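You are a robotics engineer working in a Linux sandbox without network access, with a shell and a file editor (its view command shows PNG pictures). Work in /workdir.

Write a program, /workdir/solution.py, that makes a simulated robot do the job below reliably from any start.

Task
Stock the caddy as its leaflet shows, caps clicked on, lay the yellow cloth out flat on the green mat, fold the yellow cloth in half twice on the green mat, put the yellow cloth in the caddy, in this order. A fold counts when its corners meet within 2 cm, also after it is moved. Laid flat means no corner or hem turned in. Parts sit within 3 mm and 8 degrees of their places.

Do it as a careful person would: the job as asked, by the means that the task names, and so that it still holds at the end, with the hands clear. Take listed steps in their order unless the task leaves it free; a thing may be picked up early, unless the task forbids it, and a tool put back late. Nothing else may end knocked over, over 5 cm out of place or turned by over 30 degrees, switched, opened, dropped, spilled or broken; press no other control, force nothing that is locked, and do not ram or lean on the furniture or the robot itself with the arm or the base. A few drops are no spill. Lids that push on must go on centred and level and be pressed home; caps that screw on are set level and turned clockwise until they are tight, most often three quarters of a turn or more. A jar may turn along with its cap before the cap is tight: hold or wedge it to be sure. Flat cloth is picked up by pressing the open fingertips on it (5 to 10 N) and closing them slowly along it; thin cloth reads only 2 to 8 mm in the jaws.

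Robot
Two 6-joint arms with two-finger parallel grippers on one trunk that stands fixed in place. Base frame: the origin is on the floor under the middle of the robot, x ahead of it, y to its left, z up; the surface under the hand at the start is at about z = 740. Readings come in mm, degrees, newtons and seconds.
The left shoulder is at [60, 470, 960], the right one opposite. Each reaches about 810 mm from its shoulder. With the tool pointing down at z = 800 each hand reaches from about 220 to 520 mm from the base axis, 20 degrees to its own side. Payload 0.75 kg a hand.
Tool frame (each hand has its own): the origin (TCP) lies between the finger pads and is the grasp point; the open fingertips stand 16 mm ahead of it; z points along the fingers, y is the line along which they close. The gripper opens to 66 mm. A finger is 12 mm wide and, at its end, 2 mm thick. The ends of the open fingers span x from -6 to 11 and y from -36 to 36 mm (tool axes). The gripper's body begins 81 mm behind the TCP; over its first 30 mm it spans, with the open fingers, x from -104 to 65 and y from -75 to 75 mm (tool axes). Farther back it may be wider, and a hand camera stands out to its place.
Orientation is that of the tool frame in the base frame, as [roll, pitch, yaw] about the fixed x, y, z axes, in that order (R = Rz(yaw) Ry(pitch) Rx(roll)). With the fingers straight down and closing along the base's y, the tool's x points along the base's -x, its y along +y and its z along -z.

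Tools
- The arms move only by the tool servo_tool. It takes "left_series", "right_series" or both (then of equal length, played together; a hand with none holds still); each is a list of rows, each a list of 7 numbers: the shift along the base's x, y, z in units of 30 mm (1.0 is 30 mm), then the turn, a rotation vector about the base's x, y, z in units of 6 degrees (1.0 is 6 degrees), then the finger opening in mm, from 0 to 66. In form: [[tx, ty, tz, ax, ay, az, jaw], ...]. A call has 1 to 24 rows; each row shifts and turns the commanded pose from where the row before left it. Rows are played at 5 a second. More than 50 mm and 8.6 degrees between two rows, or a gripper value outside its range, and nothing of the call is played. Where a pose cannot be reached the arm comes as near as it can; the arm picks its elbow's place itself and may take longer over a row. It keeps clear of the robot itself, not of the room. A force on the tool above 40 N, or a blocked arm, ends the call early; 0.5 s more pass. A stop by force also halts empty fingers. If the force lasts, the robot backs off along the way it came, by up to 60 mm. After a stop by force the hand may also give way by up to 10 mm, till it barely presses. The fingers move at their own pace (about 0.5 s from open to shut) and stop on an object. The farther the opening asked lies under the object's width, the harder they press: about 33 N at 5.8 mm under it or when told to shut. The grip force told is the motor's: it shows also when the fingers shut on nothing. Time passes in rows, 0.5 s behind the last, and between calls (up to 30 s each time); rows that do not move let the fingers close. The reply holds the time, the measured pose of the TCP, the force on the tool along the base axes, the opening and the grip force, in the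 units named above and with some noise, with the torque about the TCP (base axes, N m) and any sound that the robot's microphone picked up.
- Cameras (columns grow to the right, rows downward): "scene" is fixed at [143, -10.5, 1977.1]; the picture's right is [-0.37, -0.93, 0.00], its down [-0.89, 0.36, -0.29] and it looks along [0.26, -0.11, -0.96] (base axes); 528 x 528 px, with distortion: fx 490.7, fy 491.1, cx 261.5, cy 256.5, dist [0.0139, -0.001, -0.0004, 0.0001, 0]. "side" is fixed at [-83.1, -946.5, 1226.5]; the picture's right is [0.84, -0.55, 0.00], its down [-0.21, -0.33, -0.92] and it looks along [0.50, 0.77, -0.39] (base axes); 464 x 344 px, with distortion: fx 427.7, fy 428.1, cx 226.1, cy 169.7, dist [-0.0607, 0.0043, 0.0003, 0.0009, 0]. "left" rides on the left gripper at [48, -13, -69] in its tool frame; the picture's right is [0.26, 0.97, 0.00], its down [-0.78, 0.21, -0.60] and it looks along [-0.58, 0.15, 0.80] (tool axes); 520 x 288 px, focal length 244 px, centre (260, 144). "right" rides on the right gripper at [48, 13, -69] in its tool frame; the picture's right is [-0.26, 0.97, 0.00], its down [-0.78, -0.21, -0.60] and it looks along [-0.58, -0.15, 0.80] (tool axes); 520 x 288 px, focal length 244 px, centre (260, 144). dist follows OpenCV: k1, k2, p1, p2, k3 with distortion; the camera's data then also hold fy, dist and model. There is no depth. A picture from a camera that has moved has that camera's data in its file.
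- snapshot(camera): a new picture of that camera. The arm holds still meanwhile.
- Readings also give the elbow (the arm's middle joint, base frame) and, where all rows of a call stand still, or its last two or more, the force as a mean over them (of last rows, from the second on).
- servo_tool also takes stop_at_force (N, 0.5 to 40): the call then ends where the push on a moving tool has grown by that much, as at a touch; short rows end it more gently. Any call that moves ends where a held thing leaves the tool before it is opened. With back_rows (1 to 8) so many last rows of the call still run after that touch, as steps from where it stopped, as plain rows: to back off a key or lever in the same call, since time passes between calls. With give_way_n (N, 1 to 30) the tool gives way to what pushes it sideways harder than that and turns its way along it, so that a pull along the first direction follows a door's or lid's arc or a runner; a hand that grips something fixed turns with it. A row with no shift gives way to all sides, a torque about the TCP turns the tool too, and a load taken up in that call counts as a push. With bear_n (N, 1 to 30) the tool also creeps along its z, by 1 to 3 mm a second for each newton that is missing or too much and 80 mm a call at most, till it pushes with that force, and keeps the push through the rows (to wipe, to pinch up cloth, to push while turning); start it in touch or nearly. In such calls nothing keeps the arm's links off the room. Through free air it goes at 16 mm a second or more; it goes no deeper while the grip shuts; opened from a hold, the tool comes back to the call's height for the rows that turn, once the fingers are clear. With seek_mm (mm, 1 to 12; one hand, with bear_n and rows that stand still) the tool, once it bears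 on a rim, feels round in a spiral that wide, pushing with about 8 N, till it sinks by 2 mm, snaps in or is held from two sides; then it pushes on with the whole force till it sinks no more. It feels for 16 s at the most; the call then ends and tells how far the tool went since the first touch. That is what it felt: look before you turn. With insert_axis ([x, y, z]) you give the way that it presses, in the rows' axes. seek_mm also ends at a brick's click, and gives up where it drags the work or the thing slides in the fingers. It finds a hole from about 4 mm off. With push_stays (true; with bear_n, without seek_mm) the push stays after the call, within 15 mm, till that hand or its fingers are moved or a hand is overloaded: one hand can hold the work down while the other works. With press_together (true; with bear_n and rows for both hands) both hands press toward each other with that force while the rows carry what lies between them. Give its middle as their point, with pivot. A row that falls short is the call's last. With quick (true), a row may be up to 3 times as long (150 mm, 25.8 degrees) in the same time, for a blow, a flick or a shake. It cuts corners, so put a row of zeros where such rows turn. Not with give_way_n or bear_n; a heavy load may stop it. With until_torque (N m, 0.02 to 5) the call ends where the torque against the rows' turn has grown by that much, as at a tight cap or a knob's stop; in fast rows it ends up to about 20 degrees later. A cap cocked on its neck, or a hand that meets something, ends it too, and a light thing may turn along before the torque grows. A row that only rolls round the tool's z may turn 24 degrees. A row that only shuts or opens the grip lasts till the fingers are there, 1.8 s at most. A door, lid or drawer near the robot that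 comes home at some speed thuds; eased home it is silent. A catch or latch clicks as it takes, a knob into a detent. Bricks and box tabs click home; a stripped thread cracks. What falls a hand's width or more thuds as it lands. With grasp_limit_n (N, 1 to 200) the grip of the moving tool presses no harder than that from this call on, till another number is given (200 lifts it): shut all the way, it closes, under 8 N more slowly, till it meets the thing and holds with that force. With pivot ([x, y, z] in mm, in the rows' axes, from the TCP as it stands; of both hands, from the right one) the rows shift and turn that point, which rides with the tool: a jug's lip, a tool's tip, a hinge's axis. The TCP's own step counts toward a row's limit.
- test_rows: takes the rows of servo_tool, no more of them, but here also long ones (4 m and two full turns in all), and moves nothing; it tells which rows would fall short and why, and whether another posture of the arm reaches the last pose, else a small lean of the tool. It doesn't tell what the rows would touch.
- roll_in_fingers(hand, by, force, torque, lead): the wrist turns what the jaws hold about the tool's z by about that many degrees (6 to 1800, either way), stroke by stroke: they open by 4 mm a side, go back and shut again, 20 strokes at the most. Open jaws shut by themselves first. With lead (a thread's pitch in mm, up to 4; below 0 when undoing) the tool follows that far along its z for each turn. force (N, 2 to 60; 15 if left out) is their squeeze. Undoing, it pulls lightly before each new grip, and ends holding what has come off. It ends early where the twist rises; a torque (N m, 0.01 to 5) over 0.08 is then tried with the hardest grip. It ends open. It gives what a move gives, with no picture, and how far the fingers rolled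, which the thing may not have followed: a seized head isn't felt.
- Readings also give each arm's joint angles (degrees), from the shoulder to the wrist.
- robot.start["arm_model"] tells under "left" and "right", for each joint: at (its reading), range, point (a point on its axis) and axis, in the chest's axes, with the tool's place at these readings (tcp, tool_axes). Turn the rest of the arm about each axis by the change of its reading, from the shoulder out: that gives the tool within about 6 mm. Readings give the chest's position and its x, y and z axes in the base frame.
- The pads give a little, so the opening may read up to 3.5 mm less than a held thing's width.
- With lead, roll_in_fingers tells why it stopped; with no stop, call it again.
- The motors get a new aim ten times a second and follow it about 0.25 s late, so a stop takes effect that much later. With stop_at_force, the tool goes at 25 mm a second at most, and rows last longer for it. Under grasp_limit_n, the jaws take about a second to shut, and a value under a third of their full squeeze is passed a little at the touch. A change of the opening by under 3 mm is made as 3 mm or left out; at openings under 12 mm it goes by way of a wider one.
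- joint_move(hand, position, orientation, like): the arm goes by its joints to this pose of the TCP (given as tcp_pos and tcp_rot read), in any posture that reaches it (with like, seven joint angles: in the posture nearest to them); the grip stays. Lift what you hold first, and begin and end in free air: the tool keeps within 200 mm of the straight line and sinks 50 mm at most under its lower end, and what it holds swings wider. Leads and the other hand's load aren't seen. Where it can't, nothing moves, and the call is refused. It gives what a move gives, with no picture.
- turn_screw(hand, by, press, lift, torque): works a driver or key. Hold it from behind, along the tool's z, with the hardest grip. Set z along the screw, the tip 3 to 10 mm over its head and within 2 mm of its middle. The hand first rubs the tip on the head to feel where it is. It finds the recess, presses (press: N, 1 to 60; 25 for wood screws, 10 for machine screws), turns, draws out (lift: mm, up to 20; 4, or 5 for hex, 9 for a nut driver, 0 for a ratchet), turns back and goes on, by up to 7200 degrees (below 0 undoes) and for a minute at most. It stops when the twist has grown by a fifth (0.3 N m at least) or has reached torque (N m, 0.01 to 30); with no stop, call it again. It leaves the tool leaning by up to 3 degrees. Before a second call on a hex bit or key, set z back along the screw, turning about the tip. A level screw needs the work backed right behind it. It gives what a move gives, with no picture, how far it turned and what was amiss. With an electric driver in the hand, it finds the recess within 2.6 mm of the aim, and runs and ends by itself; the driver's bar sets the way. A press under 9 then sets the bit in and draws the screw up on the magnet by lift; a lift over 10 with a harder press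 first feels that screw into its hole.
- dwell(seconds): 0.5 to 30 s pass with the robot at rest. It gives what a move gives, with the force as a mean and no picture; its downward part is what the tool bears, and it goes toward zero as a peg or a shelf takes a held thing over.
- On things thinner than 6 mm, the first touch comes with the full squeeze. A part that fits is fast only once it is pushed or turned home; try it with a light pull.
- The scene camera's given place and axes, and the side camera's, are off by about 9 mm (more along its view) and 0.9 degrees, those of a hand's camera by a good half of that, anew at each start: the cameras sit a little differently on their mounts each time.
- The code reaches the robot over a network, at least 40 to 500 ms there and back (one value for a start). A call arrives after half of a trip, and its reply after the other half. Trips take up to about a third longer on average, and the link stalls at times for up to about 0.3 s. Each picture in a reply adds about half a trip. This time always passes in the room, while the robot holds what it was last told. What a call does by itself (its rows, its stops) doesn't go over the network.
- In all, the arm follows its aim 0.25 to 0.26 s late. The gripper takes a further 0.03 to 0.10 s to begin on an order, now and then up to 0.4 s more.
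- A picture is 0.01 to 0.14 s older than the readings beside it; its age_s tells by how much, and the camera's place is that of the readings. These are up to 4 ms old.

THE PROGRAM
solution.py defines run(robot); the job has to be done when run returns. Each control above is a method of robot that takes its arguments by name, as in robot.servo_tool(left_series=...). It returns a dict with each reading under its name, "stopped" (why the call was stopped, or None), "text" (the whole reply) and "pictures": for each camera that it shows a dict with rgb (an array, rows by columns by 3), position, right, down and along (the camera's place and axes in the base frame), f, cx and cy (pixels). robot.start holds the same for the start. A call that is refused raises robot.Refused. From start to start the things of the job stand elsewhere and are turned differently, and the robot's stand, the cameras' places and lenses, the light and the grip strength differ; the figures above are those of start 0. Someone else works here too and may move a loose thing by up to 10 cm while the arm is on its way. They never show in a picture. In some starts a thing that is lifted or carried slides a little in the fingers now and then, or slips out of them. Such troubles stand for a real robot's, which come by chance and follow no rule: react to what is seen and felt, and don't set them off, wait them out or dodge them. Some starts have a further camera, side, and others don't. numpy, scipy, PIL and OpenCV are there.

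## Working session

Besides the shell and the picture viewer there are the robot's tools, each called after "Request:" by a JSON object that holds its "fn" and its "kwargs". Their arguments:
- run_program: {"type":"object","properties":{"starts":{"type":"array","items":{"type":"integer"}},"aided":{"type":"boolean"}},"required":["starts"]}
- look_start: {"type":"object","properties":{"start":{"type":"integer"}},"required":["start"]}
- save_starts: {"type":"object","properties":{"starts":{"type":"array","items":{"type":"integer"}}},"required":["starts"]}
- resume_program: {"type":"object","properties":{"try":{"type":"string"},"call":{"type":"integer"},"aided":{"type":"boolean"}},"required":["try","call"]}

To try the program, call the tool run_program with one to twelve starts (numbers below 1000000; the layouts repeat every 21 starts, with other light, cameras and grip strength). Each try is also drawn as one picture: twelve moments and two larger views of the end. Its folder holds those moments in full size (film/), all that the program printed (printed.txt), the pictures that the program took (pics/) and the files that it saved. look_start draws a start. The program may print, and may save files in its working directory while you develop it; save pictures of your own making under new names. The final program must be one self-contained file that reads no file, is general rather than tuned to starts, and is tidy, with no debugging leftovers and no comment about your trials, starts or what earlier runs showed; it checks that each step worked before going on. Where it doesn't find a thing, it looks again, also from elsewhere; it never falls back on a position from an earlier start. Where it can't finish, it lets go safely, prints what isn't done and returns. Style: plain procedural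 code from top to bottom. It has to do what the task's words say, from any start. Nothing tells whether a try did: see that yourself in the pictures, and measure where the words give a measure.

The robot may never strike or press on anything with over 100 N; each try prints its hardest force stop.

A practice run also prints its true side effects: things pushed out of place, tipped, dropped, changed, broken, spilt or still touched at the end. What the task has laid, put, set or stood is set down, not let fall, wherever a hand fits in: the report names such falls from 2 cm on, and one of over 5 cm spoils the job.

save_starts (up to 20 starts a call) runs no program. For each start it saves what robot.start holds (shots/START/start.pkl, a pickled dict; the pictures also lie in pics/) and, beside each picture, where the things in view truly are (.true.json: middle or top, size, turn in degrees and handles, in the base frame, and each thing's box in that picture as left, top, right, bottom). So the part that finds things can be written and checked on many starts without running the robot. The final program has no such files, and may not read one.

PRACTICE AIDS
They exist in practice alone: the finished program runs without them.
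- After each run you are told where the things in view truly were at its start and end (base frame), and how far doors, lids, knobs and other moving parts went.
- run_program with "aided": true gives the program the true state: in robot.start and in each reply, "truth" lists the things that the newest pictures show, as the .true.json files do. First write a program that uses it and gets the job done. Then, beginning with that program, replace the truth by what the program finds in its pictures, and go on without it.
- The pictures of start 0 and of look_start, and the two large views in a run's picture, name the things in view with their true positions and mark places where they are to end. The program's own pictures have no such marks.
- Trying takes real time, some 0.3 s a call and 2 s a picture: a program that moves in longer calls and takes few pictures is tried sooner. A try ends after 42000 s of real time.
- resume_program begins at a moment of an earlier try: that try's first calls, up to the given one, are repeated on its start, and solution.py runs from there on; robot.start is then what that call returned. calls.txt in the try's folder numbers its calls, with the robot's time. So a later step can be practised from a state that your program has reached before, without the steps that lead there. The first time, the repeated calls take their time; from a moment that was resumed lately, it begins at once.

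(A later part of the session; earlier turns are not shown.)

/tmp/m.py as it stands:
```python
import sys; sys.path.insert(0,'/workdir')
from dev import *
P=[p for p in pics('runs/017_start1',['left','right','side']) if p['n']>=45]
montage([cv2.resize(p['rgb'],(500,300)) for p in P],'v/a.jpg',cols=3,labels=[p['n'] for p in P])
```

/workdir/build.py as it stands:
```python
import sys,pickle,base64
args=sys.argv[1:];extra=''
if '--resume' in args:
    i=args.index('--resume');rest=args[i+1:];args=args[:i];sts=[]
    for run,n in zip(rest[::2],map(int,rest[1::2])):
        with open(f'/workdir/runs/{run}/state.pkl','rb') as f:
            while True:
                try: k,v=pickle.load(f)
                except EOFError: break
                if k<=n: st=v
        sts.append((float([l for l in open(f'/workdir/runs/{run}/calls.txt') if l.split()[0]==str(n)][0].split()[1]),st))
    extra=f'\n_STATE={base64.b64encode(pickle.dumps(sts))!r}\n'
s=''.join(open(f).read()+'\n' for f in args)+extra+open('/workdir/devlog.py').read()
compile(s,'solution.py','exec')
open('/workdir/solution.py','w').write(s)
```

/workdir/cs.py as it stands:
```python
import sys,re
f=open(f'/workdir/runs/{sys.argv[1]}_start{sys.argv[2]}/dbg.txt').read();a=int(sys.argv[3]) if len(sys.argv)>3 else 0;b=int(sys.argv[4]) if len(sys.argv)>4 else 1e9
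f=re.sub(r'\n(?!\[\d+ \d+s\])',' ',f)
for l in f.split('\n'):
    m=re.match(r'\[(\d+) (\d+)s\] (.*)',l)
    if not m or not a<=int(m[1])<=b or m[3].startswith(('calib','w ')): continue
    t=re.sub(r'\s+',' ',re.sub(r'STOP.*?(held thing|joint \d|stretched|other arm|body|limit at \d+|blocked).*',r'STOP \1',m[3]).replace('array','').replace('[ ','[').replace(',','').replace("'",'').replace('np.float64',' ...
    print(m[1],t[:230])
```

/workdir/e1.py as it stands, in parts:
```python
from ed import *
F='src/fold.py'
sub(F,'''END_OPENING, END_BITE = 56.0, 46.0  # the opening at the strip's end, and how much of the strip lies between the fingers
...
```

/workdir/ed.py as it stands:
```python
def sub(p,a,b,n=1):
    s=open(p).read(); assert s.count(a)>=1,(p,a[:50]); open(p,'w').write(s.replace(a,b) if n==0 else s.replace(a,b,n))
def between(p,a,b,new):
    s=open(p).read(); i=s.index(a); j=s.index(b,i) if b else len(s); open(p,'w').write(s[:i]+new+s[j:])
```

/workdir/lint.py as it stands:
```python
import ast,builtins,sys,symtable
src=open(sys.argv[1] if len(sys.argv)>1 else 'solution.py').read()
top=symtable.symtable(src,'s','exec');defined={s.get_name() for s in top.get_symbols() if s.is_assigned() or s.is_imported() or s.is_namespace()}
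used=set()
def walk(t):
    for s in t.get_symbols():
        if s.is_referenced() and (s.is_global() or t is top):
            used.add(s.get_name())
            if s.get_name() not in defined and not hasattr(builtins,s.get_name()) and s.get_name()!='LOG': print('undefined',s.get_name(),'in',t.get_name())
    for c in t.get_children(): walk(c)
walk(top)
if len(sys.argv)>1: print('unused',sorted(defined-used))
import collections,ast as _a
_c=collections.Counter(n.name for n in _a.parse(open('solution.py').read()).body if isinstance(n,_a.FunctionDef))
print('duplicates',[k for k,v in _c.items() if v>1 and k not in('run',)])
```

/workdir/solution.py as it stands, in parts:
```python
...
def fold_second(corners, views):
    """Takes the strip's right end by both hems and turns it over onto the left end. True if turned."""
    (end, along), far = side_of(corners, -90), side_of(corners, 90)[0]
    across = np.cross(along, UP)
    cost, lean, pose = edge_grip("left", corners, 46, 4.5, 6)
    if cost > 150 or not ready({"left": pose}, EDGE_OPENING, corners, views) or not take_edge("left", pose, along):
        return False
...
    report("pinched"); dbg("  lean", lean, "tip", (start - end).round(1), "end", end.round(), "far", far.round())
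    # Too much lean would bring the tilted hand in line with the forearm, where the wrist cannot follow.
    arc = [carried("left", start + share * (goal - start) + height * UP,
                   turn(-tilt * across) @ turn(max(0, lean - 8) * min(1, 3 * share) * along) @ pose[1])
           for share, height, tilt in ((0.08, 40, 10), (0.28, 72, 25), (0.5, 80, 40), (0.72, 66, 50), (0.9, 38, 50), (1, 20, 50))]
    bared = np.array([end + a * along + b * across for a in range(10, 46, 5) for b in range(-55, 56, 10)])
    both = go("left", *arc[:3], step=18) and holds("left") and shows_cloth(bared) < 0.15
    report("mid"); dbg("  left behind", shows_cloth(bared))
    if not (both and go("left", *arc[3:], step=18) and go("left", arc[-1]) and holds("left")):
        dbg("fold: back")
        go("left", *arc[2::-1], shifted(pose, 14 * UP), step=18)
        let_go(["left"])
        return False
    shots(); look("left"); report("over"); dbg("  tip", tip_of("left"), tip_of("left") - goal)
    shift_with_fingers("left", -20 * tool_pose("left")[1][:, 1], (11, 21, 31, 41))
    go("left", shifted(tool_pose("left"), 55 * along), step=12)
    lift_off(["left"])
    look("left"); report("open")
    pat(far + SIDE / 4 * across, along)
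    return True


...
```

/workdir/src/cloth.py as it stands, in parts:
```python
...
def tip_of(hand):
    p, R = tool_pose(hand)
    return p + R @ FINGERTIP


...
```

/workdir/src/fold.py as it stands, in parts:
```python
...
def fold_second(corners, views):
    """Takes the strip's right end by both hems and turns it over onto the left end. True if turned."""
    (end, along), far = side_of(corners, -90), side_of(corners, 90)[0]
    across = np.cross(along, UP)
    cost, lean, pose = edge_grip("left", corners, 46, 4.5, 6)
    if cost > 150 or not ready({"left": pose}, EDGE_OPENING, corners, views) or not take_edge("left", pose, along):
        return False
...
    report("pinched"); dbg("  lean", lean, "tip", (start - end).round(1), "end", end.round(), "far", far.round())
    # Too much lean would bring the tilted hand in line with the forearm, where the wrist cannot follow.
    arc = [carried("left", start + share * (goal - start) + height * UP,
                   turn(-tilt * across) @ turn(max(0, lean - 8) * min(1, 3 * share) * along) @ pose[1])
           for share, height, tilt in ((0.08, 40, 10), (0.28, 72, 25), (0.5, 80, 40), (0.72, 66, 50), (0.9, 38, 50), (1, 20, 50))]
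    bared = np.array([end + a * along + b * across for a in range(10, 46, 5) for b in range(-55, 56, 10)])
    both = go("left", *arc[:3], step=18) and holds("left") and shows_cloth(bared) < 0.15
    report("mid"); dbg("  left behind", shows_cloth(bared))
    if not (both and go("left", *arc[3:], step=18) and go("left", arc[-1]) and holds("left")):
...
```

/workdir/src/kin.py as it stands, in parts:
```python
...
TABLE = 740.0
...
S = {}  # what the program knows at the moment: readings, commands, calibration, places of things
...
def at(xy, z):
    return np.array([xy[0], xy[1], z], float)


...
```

```bash
cd /workdir && python3 - <<'E'
from ed import *
F='src/fold.py'
sub(F,'''    start, goal = at(tip_of("left"), TABLE), far - S["lead"] * along + 12 * across
''','''    start = at(tip_of("left"), TABLE)
    goal = far - S["lead"] * along + ((start - end) @ across + 4) * across
''')
E
cat cq.py | head -30; python3 cq.py 038 0 1 2 3 5 7 9 10 11 13 14 19 | cut -c1-175
```

```text
import sys,re,subprocess
for st in sys.argv[2:]:
    out=subprocess.run(['python3','cs.py',sys.argv[1],st],capture_output=True,text=True).stdout.split('\n')
    print('== start',st); line=''
    for l in out:
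        m=re.match(r'(\d+) (see \d+|gave up|FOLD\d|END|hang|laid) (\[\[.*\]\]) ([\d.]+) ([\d.]+)',l)
        if m:
            if line: print(line)
            z=[int(c.split()[2])-740 for c in m[3].strip('[]').split('|')]
            line=f'{m[1]} {m[2]} {m[4]} top{float(m[5])-740:.0f} '+(str(z) if m[2].startswith(('see','gave')) else m[3])
        elif ' area ' in l: line+=' fl'+l.split()[4]
        elif ' hem ' in l: line+=' hem '+'/'.join(l.split()[2:4])
        elif ' pinch ' in l: line+=' '+' '.join(a[0].upper()+b for a,b in re.findall(r'(left|right) \(\[.*?\]\) ([\d.]+)',l))
        elif ' slid ' in l: line+=' slid'
        elif 'STOP' in l and 'held thing' not in l: line+=' STOP'
        elif 'stretched' in l: line+=' str'+l.split()[-1]
        elif ' lost ' in l and l.split()[-1]!='0': line+=' lost'+l.split()[-1]
        elif ' width ' in l or 'transfer' in l or 'fold' in l: line+=' '+' '.join(l.split()[1:])
    print(line)
== start 0
16 see 0 0.22 top66 [1, 24, 28, 1] fl41.5 L3.1
35 see 1 0.31 top48 [1, 18, 1, 1] fl24.5 hem 68/True L4.2 R2.1 str246
59 see 2 0.41 top51 [1, 2, 1, 1] fl43.1 hem 61/True L6.8 R2.6 str318
91 see 3 0.34 top40 [4, 1, 26, 1] fl76.7 hem 57/True STOP STOP STOP STOP STOP
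101 see 4 0.34 top40 [4, 1, 26, 1] fl72.6 hem 102/True L2.9 R2.1 str215
125 see 5 0.31 top39 [1, 13, 1, 4] fl37.4 L9.6
144 see 6 0.53 top39 [1, 4, 2, 1] fl67.4 hem 69/True L2.1 R2.3 str188
165 see 7 0.77 top30 [3, 1, 12, 4] fl9.1 hem 16/True L2.6 R2.3 str272
187 see 8 0.9 top25 [1, 1, 11, 1] fl14.3 slid
199 see 9 1.0 top9 [1, 1, 9, 1] fl4.8 L2.6 R2.6
220 FOLD1 0.5 top14 [[420 250 741|422 251 742|418 -40 752|417 -42 746]] fl5.0 L3.1
245 FOLD2 0.26 top24 [[420 250 741|422 252 743|412 256 743|415 240 748]] fl7.0 STOP R3.4
261 hang 0.18 top114 [[527 -83 741|529 -82 742|526 -78 743|525 -97 750]]
264 laid 0.23 top67 [[547 -267 745|550 -268 746|544 -263 747|544 -284 752]]
272 FOLD2 0.25 top32 [[547 -267 745|550 -268 746|543 -262 747|543 -283 754]] fl9.4
275 END 0.25 top32 [[547 -267 745|550 -268 746|543 -262 747|543 -283 754]]
== start 1
30 see 0 0.27 top56 [1, 9, 1, 1] fl21.5 L3.8
49 see 1 0.26 top63 [1, 27, 1, 1] fl34.6 hem 260/False L2.4
68 see 2 0.31 top43 [8, 15, 3, 1] fl32.0 hem 118/True L3.5 R3.1 str234
89 see 3 0.6 top50 [3, 7, 27, 1] fl88.3 hem 30/True L2.4 R2.4 str254
111 see 4 0.88 top28 [2, 4, 1, 4] fl16.1 slid
123 see 5 0.98 top7 [1, 5, 1, 4] fl5.8 L2.4 R2.4
144 FOLD1 0.51 top12 [[415 -38 742|414 255 747|412 262 741|416 -34 741]] fl6.2 L8.0 fold: back
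165 FOLD1 0.48 top23 [[403 -42 741|416 248 746|412 262 741|394 -33 741]] fl17.7 fold: AGAIN
170 see 0 0.48 top23 [1, 6, 1, 1] fl17.5 hem 27/True L5.6 R3.8 str265
191 see 1 0.48 top35 [2, 1, 1, 1] fl67.9 hem 61/True L2.4 R4.2 str265
216 see 2 0.55 top32 [1, 7, 1, 1] fl7.8 hem 40/True L2.4 R2.4 str248
239 see 3 0.86 top27 [2, 1, 1, 2] fl22.2 slid
251 see 4 0.97 top18 [1, 10, 1, 2] fl11.7
254 END 0.97 top18 [[576 -95 741|573 196 750|279 197 741|296 -97 742]]
== start 2
23 see 0 0.24 top58 [1, 7, 1, 1] fl16.9 L7.8
42 see 1 0.24 top59 [1, 1, 3, 1] fl22.9 hem 103/True L3.7 R2.8 str147
63 see 2 0.59 top59 [1, 5, 6, 1] fl32.6 hem 78/True L9.6 R2.2 str220
85 see 3 0.84 top27 [1, 7, 2, 1] fl15.7 slid
97 see 4 0.98 top23 [1, 7, 3, 1] fl20.6 slid
109 see 5 0.94 top14 [1, 7, 3, 1] fl11.5 slid
121 see 6 0.98 top15 [2, 7, 4, 1] fl9.1 slid
133 see 7 0.98 top13 [2, 7, 4, 1] fl7.2 L2.5 R2.5
154 FOLD1 0.51 top15 [[431 261 743|428 256 741|434 -37 741|430 -23 742]] fl5.0 L4.7
179 FOLD2 0.27 top27 [[431 261 743|428 256 741|422 246 767|420 244 759]] fl5.6 R5.6
195 hang 0.14 top101 [[550 -7 741|545 -2 741|547 -7 757|542 -11 755]]
198 laid 0.2 top64 [[565 -188 747|561 -181 745|554 -196 767|551 -200 762]]
206 FOLD2 0.24 top47 [[565 -188 747|561 -181 745|553 -197 769|551 -200 763]] fl14.1
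209 END 0.24 top47 [[565 -188 747|561 -181 745|553 -197 769|551 -200 763]]
== start 3
23 see 0 0.27 top56 [1, 14, 1, 15] fl21.8 L9.9
42 see 1 0.27 top58 [10, 25, 1, 7] fl30.1 hem 46/True L12.1 R11.4 str199
64 see 2 0.53 top43 [28, 13, 1, 8] fl47.7 hem 49/True L4.9 R2.9 str174
85 see 3 0.76 top37 [17, 20, 1, 9] fl20.9 slid
97 see 4 0.92 top31 [1, 17, 1, 12] fl19.8 STOP slid
109 see 5 0.92 top24 [2, 17, 1, 12] fl24.2 slid
121 see 6 0.94 top21 [2, 17, 1, 12] fl19.7 hem 33/True L2.6 R10.0 str257
142 see 7 0.82 top35 [3, 8, 1, 13] fl9.8 slid
154 see 8 0.95 top17 [3, 16, 1, 17] fl9.9 slid
166 see 9 0.98 top17 [5, 17, 1, 17] fl8.6 slid
178 see 10 0.99 top17 [3, 17, 1, 17] fl13.0 L2.6 R2.6
199 FOLD1 0.53 top18 [[479 255 747|477 252 741|483 -40 741|478 -30 758]] fl7.1 L4.8 STOP fold: back STOP
219 FOLD1 0.37 top19 [[479 255 747|477 252 741|483 123 745|468 139 744]] fl4.2 fold: AGAIN
224 see 0 0.37 top19 [7, 1, 5, 4] fl5.4 hem 35/True L10.9 R2.4 str292
254 see 1 0.44 top29 [3, 20, 1, 1] fl15.1 hem 58/True L11.9 R3.1 str220
276 see 2 0.42 top38 [1, 38, 1, 1] fl19.2
279 END 0.42 top38 [[333 161 741|310 -69 778|483 -93 741|317 -79 741]]
== start 5
30 see 0 0.28 top61 [1, 7, 1, 8] fl15.1 L2.8
49 see 1 0.42 top36 [3, 5, 7, 1] fl85.5 hem 51/True L7.3 R2.0 str133
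70 see 2 0.48 top58 [1, 1, 18, 2] fl29.1 hem 43/True L2.2 R3.1 str218
92 see 3 0.8 top32 [1, 1, 15, 1] fl22.0 slid
104 see 4 0.89 top28 [1, 2, 16, 1] fl21.0 slid
116 see 5 0.9 top22 [1, 2, 20, 1] fl21.0 slid
128 see 6 0.97 top19 [1, 2, 12, 1] fl9.7 hem 7/True L2.5 R2.5 str280
149 see 7 0.86 top29 [1, 1, 7, 1] fl8.0 slid
161 see 8 0.99 top11 [1, 1, 7, 1] fl6.0 L2.5 R2.5
182 FOLD1 0.52 top12 [[442 255 745|438 -38 742|424 -46 751|443 244 744]] fl9.9 L2.8
207 FOLD2 0.26 top28 [[441 254 746|432 231 750|417 256 749|444 239 744]] fl8.0 STOP R3.4
223 hang 0.21 top104 [[549 -17 745|542 -62 749|522 -30 743|555 -36 744]]
226 laid 0.25 top74 [[568 -212 751|556 -257 754|542 -223 750|572 -232 747]]
234 FOLD2 0.29 top26 [[568 -211 751|556 -256 755|541 -223 750|572 -232 748]] fl11.8
237 END 0.29 top26 [[568 -211 751|556 -256 755|541 -223 750|572 -232 748]]
== start 7
16 see 0 0.3 top57 [1, 10, 1, 1] fl32.6 L7.5
35 see 1 0.4 top54 [10, 9, 4, 1] fl53.5 hem 43/True L6.4 R2.2 str172
56 see 2 0.72 top26 [17, 4, 2, 1] fl11.4 slid
68 see 3 0.76 top22 [17, 11, 3, 1] fl6.9 hem 23/True L2.6 R2.4 str205
90 see 4 0.73 top29 [6, 14, 4, 1] fl12.3 slid
102 see 5 0.79 top18 [3, 6, 1, 1] fl9.1 hem 26/True L2.9 R2.6 str217
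124 see 6 0.74 top28 [1, 6, 1, 1] fl14.2 slid
136 see 7 0.79 top24 [1, 7, 1, 1] fl10.2 hem 35/True L2.6 R2.4 str225
157 see 8 0.9 top35 [1, 1, 15, 1] fl11.2 slid
169 see 9 0.99 top8 [1, 1, 1, 1] fl7.6 slid
181 see 10 1.0 top7 [1, 1, 1, 1] fl5.5 L2.4 R2.6
202 FOLD1 0.53 top11 [[432 260 742|432 -32 742|430 -35 741|430 257 741]] fl4.9 L5.1
227 FOLD2 0.27 top18 [[432 260 742|421 253 748|426 248 749|430 257 741]] fl5.9 R7.5
243 hang 0.21 top108 [[534 -20 742|527 -42 746|547 -71 745|532 -23 741]]
246 laid 0.26 top65 [[549 -201 746|540 -224 751|559 -252 748|549 -207 745]]
254 FOLD2 0.28 top30 [[548 -201 746|539 -223 751|557 -251 750|549 -207 745]] fl6.8
257 END 0.28 top30 [[548 -201 746|539 -223 751|557 -251 750|549 -207 745]]
== start 9
33 see 0 0.28 top58 [1, 5, 1, 3] fl49.2 L2.4
55 see 1 0.35 top47 [23, 18, 1, 15] fl26.2 hem 34/True L9.1 R11.5 str330 fold: dropped [3.5 0.0]
91 see 2 0.17 top64 [2, 6, 1, 33] fl15.7 lost106 L3.5
113 see 3 0.19 top74 [42, 1, 11, 69] fl33.5 hem 114/True L4.5 R3.1 str148
140 see 4 0.22 top66 [20, 4, 4, 55] fl17.6 hem 106/True L8.8 R5.2 str182
164 see 5 0.72 top45 [1, 1, 18, 1] fl18.2 hem 15/True L2.4 R2.4 str269
189 see 6 0.86 top29 [1, 1, 1, 1] fl6.5 slid
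204 see 7 0.98 top13 [1, 1, 1, 1] fl7.5 slid
219 see 8 0.96 top14 [1, 1, 1, 1] fl5.6 slid
234 see 9 0.98 top13 [-7, 1, 1, 1] fl4.0 slid
249 see 10 0.98 top11 [1, 1, 1, 1] fl6.9 L2.4 R2.4
273 FOLD1 0.51 top14 [[425 260 743|430 257 743|437 -35 742|434 -36 741]] fl7.3 L3.1 STOP fold: back STOP
296 FOLD1 0.41 top54 [[425 260 743|430 257 743|385 145 747|406 37 741]] fl30.6 fold: AGAIN
304 see 0 0.41 top54 [3, 3, 7, 1] fl31.4 hem 45/True L2.4 R2.4 str330
336 see 1 0.57 top34 [2, 34, 1, 1] fl21.7
339 END 0.57 top34 [[458 57 742|233 184 774|371 52 741|307 -129 741]]
== start 10
30 see 0 0.26 top64 [1, 23, 1, 4] fl22.2 L12.4
49 see 1 0.27 top62 [1, 28, 1, 1] fl16.3 hem 48/True L2.9 R2.5 str295
77 see 2 0.36 top49 [1, 1, 22, 1] fl51.8 hem 81/True L10.1 R3.6 str132
98 see 3 0.35 top45 [1, 1, 25, 1] fl41.3 hem 59/True L4.2 R3.8 str250
122 see 4 0.36 top55 [1, 2, 20, 3] fl72.5 hem 64/True L9.2 R4.8 str158
143 see 5 0.56 top49 [1, 1, 8, 1] fl15.2 hem 43/True L6.7 R2.3 str180
164 see 6 0.78 top34 [1, 1, 1, 1] fl13.8 hem 45/True L0.0 R2.3 L2.5 str207
194 see 7 0.74 top35 [1, 22, 1, 1] fl21.6 slid
206 see 8 0.84 top24 [1, 14, 7, 1] fl22.6 STOP slid
218 see 9 0.89 top20 [0, 13, 2, 1] fl20.8 slid
230 see 10 0.87 top20 [1, 13, 10, 1] fl22.9 hem 29/True L2.3 R2.3 str228
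251 see 11 0.87 top28 [1, 1, 16, 1] fl11.9
254 END 0.87 top28 [[329 -91 741|596 -93 741|602 184 756|323 193 741]]
== start 11
23 see 0 0.28 top62 [1, 1, 1, 5] fl46.5 L13.0
42 see 1 0.33 top46 [1, 1, 1, 1] fl80.6 hem 260/False L7.9
61 see 2 0.33 top37 [2, 7, 4, 2] fl69.1 hem 34/True L4.1 R0.0 R3.1 str233
94 see 3 0.32 top40 [17, 5, 9, 1] fl26.2 hem 77/True L7.7 R2.4 str249
117 see 4 0.45 top35 [1, 8, 35, 10] fl73.8 hem 63/True L1.9 R2.4 str312
145 see 5 0.59 top40 [2, 1, 3, 1] fl27.1 hem 35/True L8.4 R3.6 str258
167 see 6 0.87 top27 [13, 1, 3, 1] fl9.2 slid
179 see 7 0.89 top29 [12, 1, 2, 4] fl7.4 slid
191 see 8 0.86 top20 [12, 1, 1, 1] fl7.6 slid
203 see 9 0.9 top28 [13, 1, 1, 3] fl20.6 hem 13/True L2.6 R2.6 str280
224 see 10 0.86 top30 [9, 1, 1, 8] fl15.4 slid
236 see 11 0.96 top12 [9, 1, 1, 3] fl7.0 slid
248 see 12 0.99 top9 [-3, 1, 1, 8] fl4.6 slid
260 see 13 0.98 top9 [8, 1, 1, 7] fl6.8 L2.6 R2.6
281 FOLD1 0.51 top15 [[421 -39 741|432 257 741|433 260 742|428 -32 750]] fl7.6 L2.6 STOP fold: back STOP STOP STOP
301 FOLD1 0.37 top32 [[427 109 772|432 257 741|433 259 742|411 132 744]] fl7.8 fold: AGAIN
306 see 0 0.37 top32 [32, 1, 2, 4] fl7.5
309 END 0.37 top32 [[427 109 772|432 257 741|433 259 742|411 132 744]]
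== start 13
23 see 0 0.3 top54 [1, 8, 1, 1] fl57.7 L3.5
42 see 1 0.38 top54 [7, 6, 3, 2] fl36.5 hem 42/True L10.5 R2.4 str173
63 see 2 0.78 top29 [1, 14, 4, 1] fl30.9 hem 12/True L11.2 R2.8 str264
85 see 3 0.85 top32 [1, 1, 1, 1] fl9.3 slid
97 see 4 0.99 top8 [1, 1, 1, 1] fl4.6 L4.5 R2.4
118 FOLD1 0.51 top11 [[425 -36 741|418 259 741|421 261 742|426 -34 741]] fl6.5 L6.6
143 FOLD2 0.27 top20 [[418 250 755|418 259 741|421 261 742|416 255 755]] fl5.2 R6.6
159 hang 0.15 top106 [[547 -57 749|544 -50 741|546 -50 742|544 -52 747]]
162 laid 0.22 top63 [[552 -241 758|554 -230 745|556 -230 747|551 -235 759]]
170 FOLD2 0.24 top46 [[552 -241 758|554 -230 745|556 -230 747|550 -235 760]] fl9.1
173 END 0.24 top46 [[552 -241 758|554 -230 745|556 -230 747|550 -235 760]]
== start 14
30 see 0 0.26 top49 [1, 14, 1, 3] fl17.9 L15.1
49 see 1 0.32 top48 [9, 8, 1, 2] fl32.3 hem 43/True L3.8 R0.0 R2.0 str243
83 see 2 0.65 top39 [1, -49, 4, 5] fl39.0 hem 35/True L6.1 R2.3 str180
104 see 3 0.84 top26 [1, 11, 1, 2] fl44.8 slid
116 see 4 0.91 top22 [1, 12, 1, 3] fl29.2 STOP slid
128 see 5 0.92 top22 [1, 12, 1, 3] fl39.7 slid
140 see 6 0.93 top21 [1, 11, 1, 3] fl34.3 hem 30/True L2.6 R2.6 str274
161 see 7 0.84 top30 [1, 4, 3, 3] fl9.6 slid
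173 see 8 0.98 top11 [1, 10, 1, 3] fl6.1 L2.6 R2.6
194 FOLD1 0.5 top11 [[425 260 741|423 250 741|421 -37 746|424 -36 747]] fl4.2 L5.2
219 FOLD2 0.26 top20 [[425 260 741|423 250 741|418 252 746|419 258 743]] fl6.1 R9.3
235 hang 0.18 top103 [[535 -28 742|534 -36 741|534 -41 745|529 -32 744]]
238 laid 0.24 top58 [[549 -211 746|548 -217 745|547 -227 751|543 -216 748]]
246 FOLD2 0.26 top31 [[548 -211 746|548 -216 745|545 -226 751|542 -215 748]] fl45.9
249 END 0.26 top31 [[548 -211 746|548 -216 745|545 -226 751|542 -215 748]]
== start 19
23 see 0 0.23 top66 [1, 36, 1, 27] fl26.4 L2.7
42 see 1 0.35 top41 [1, 1, 1, 1] fl37.1 hem 89/True L2.4 R2.5 str312
71 see 2 0.52 top28 [1, 1, 1, 14] fl42.0 hem 35/True L2.5 R0.0 R2.4 str265
102 see 3 0.48 top31 [1, 3, 1, 16] fl92.7 hem 86/True L7.6 R2.5 str168
124 see 4 0.68 top29 [3, 1, 1, 14] fl43.2 hem 32/True L2.5 R2.4 str225
147 see 5 0.76 top35 [12, 1, 1, 35] fl12.8 slid
159 see 6 0.81 top19 [14, 1, 1, 13] fl17.8 hem 33/True L2.5 R1.9 str236
181 see 7 0.75 top35 [14, 1, 1, 13] fl17.7 slid
193 see 8 0.82 top33 [6, 1, 1, 14] fl13.2 hem 32/True L2.4 R4.3 str212
214 see 9 0.77 top25 [7, 1, 1, 23] fl11.0 slid
226 see 10 0.82 top18 [17, 1, 1, 13] fl11.6 hem 23/True L2.5 R6.6 str236
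247 see 11 0.72 top41 [8, 1, 1, 13] fl8.1 hem 39/True L3.4 R9.3 fold: dropped [2.5 0.0] STOP STOP STOP
272 see 12 0.3 top46 [8, 1, 2, 1] fl27.9
275 END 0.3 top46 [[339 10 748|442 90 741|354 80 742|514 84 741]]
```

```bash
cd /workdir && ls && wc -l src/*.py && cat b.sh
```

```text
b.sh
build.py
cal1.pkl
cal1.py
cal2.py
cal3.py
cq.py
cs.py
cv.py
dev.py
devlog.py
e1.py
ed.py
err.txt
exp
fing.py
fing2.py
fz.py
kc.py
kz.py
lint.py
lv.py
m2.py
mkcal.py
mont.py
ms.py
nf.py
offl.py
ov.py
pics
pol.py
reg.py
replay.py
rs.py
runs
sh.py
shots
solution.py
src
start0
t1.py
t10.py
t11.py
t12.py
t13.py
t14.py
t15.py
t16.py
t17.py
t18.py
t19.py
t2.py
t20.py
t21.py
t22.py
t23.py
t24.py
t25.py
t26.py
t27.py
t28.py
t29.py
t3.py
t30.py
t31.py
t32.py
t33.py
t34.py
t4.py
t40.py
t41.py
t42.py
t5.py
t6.py
t7.py
t8.py
t9.py
two.sh
v
v.sh
  264 src/calib.py
   96 src/cam.py
  317 src/cloth.py
  422 src/fold.py
  103 src/kin.py
   39 src/main.py
  175 src/motion.py
  187 src/parts.py
  457 src/stock.py
   44 src/survey.py
 2104 total
#!/bin/sh
# b.sh exp/x.py : library + experiment -> solution.py
cd /workdir; L=""; for m in kin cam motion calib survey parts stock cloth fold main; do [ -f src/$m.py ] && L="$L src/$m.py"; done
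python3 build.py $L "$@"
python3 lint.py
```

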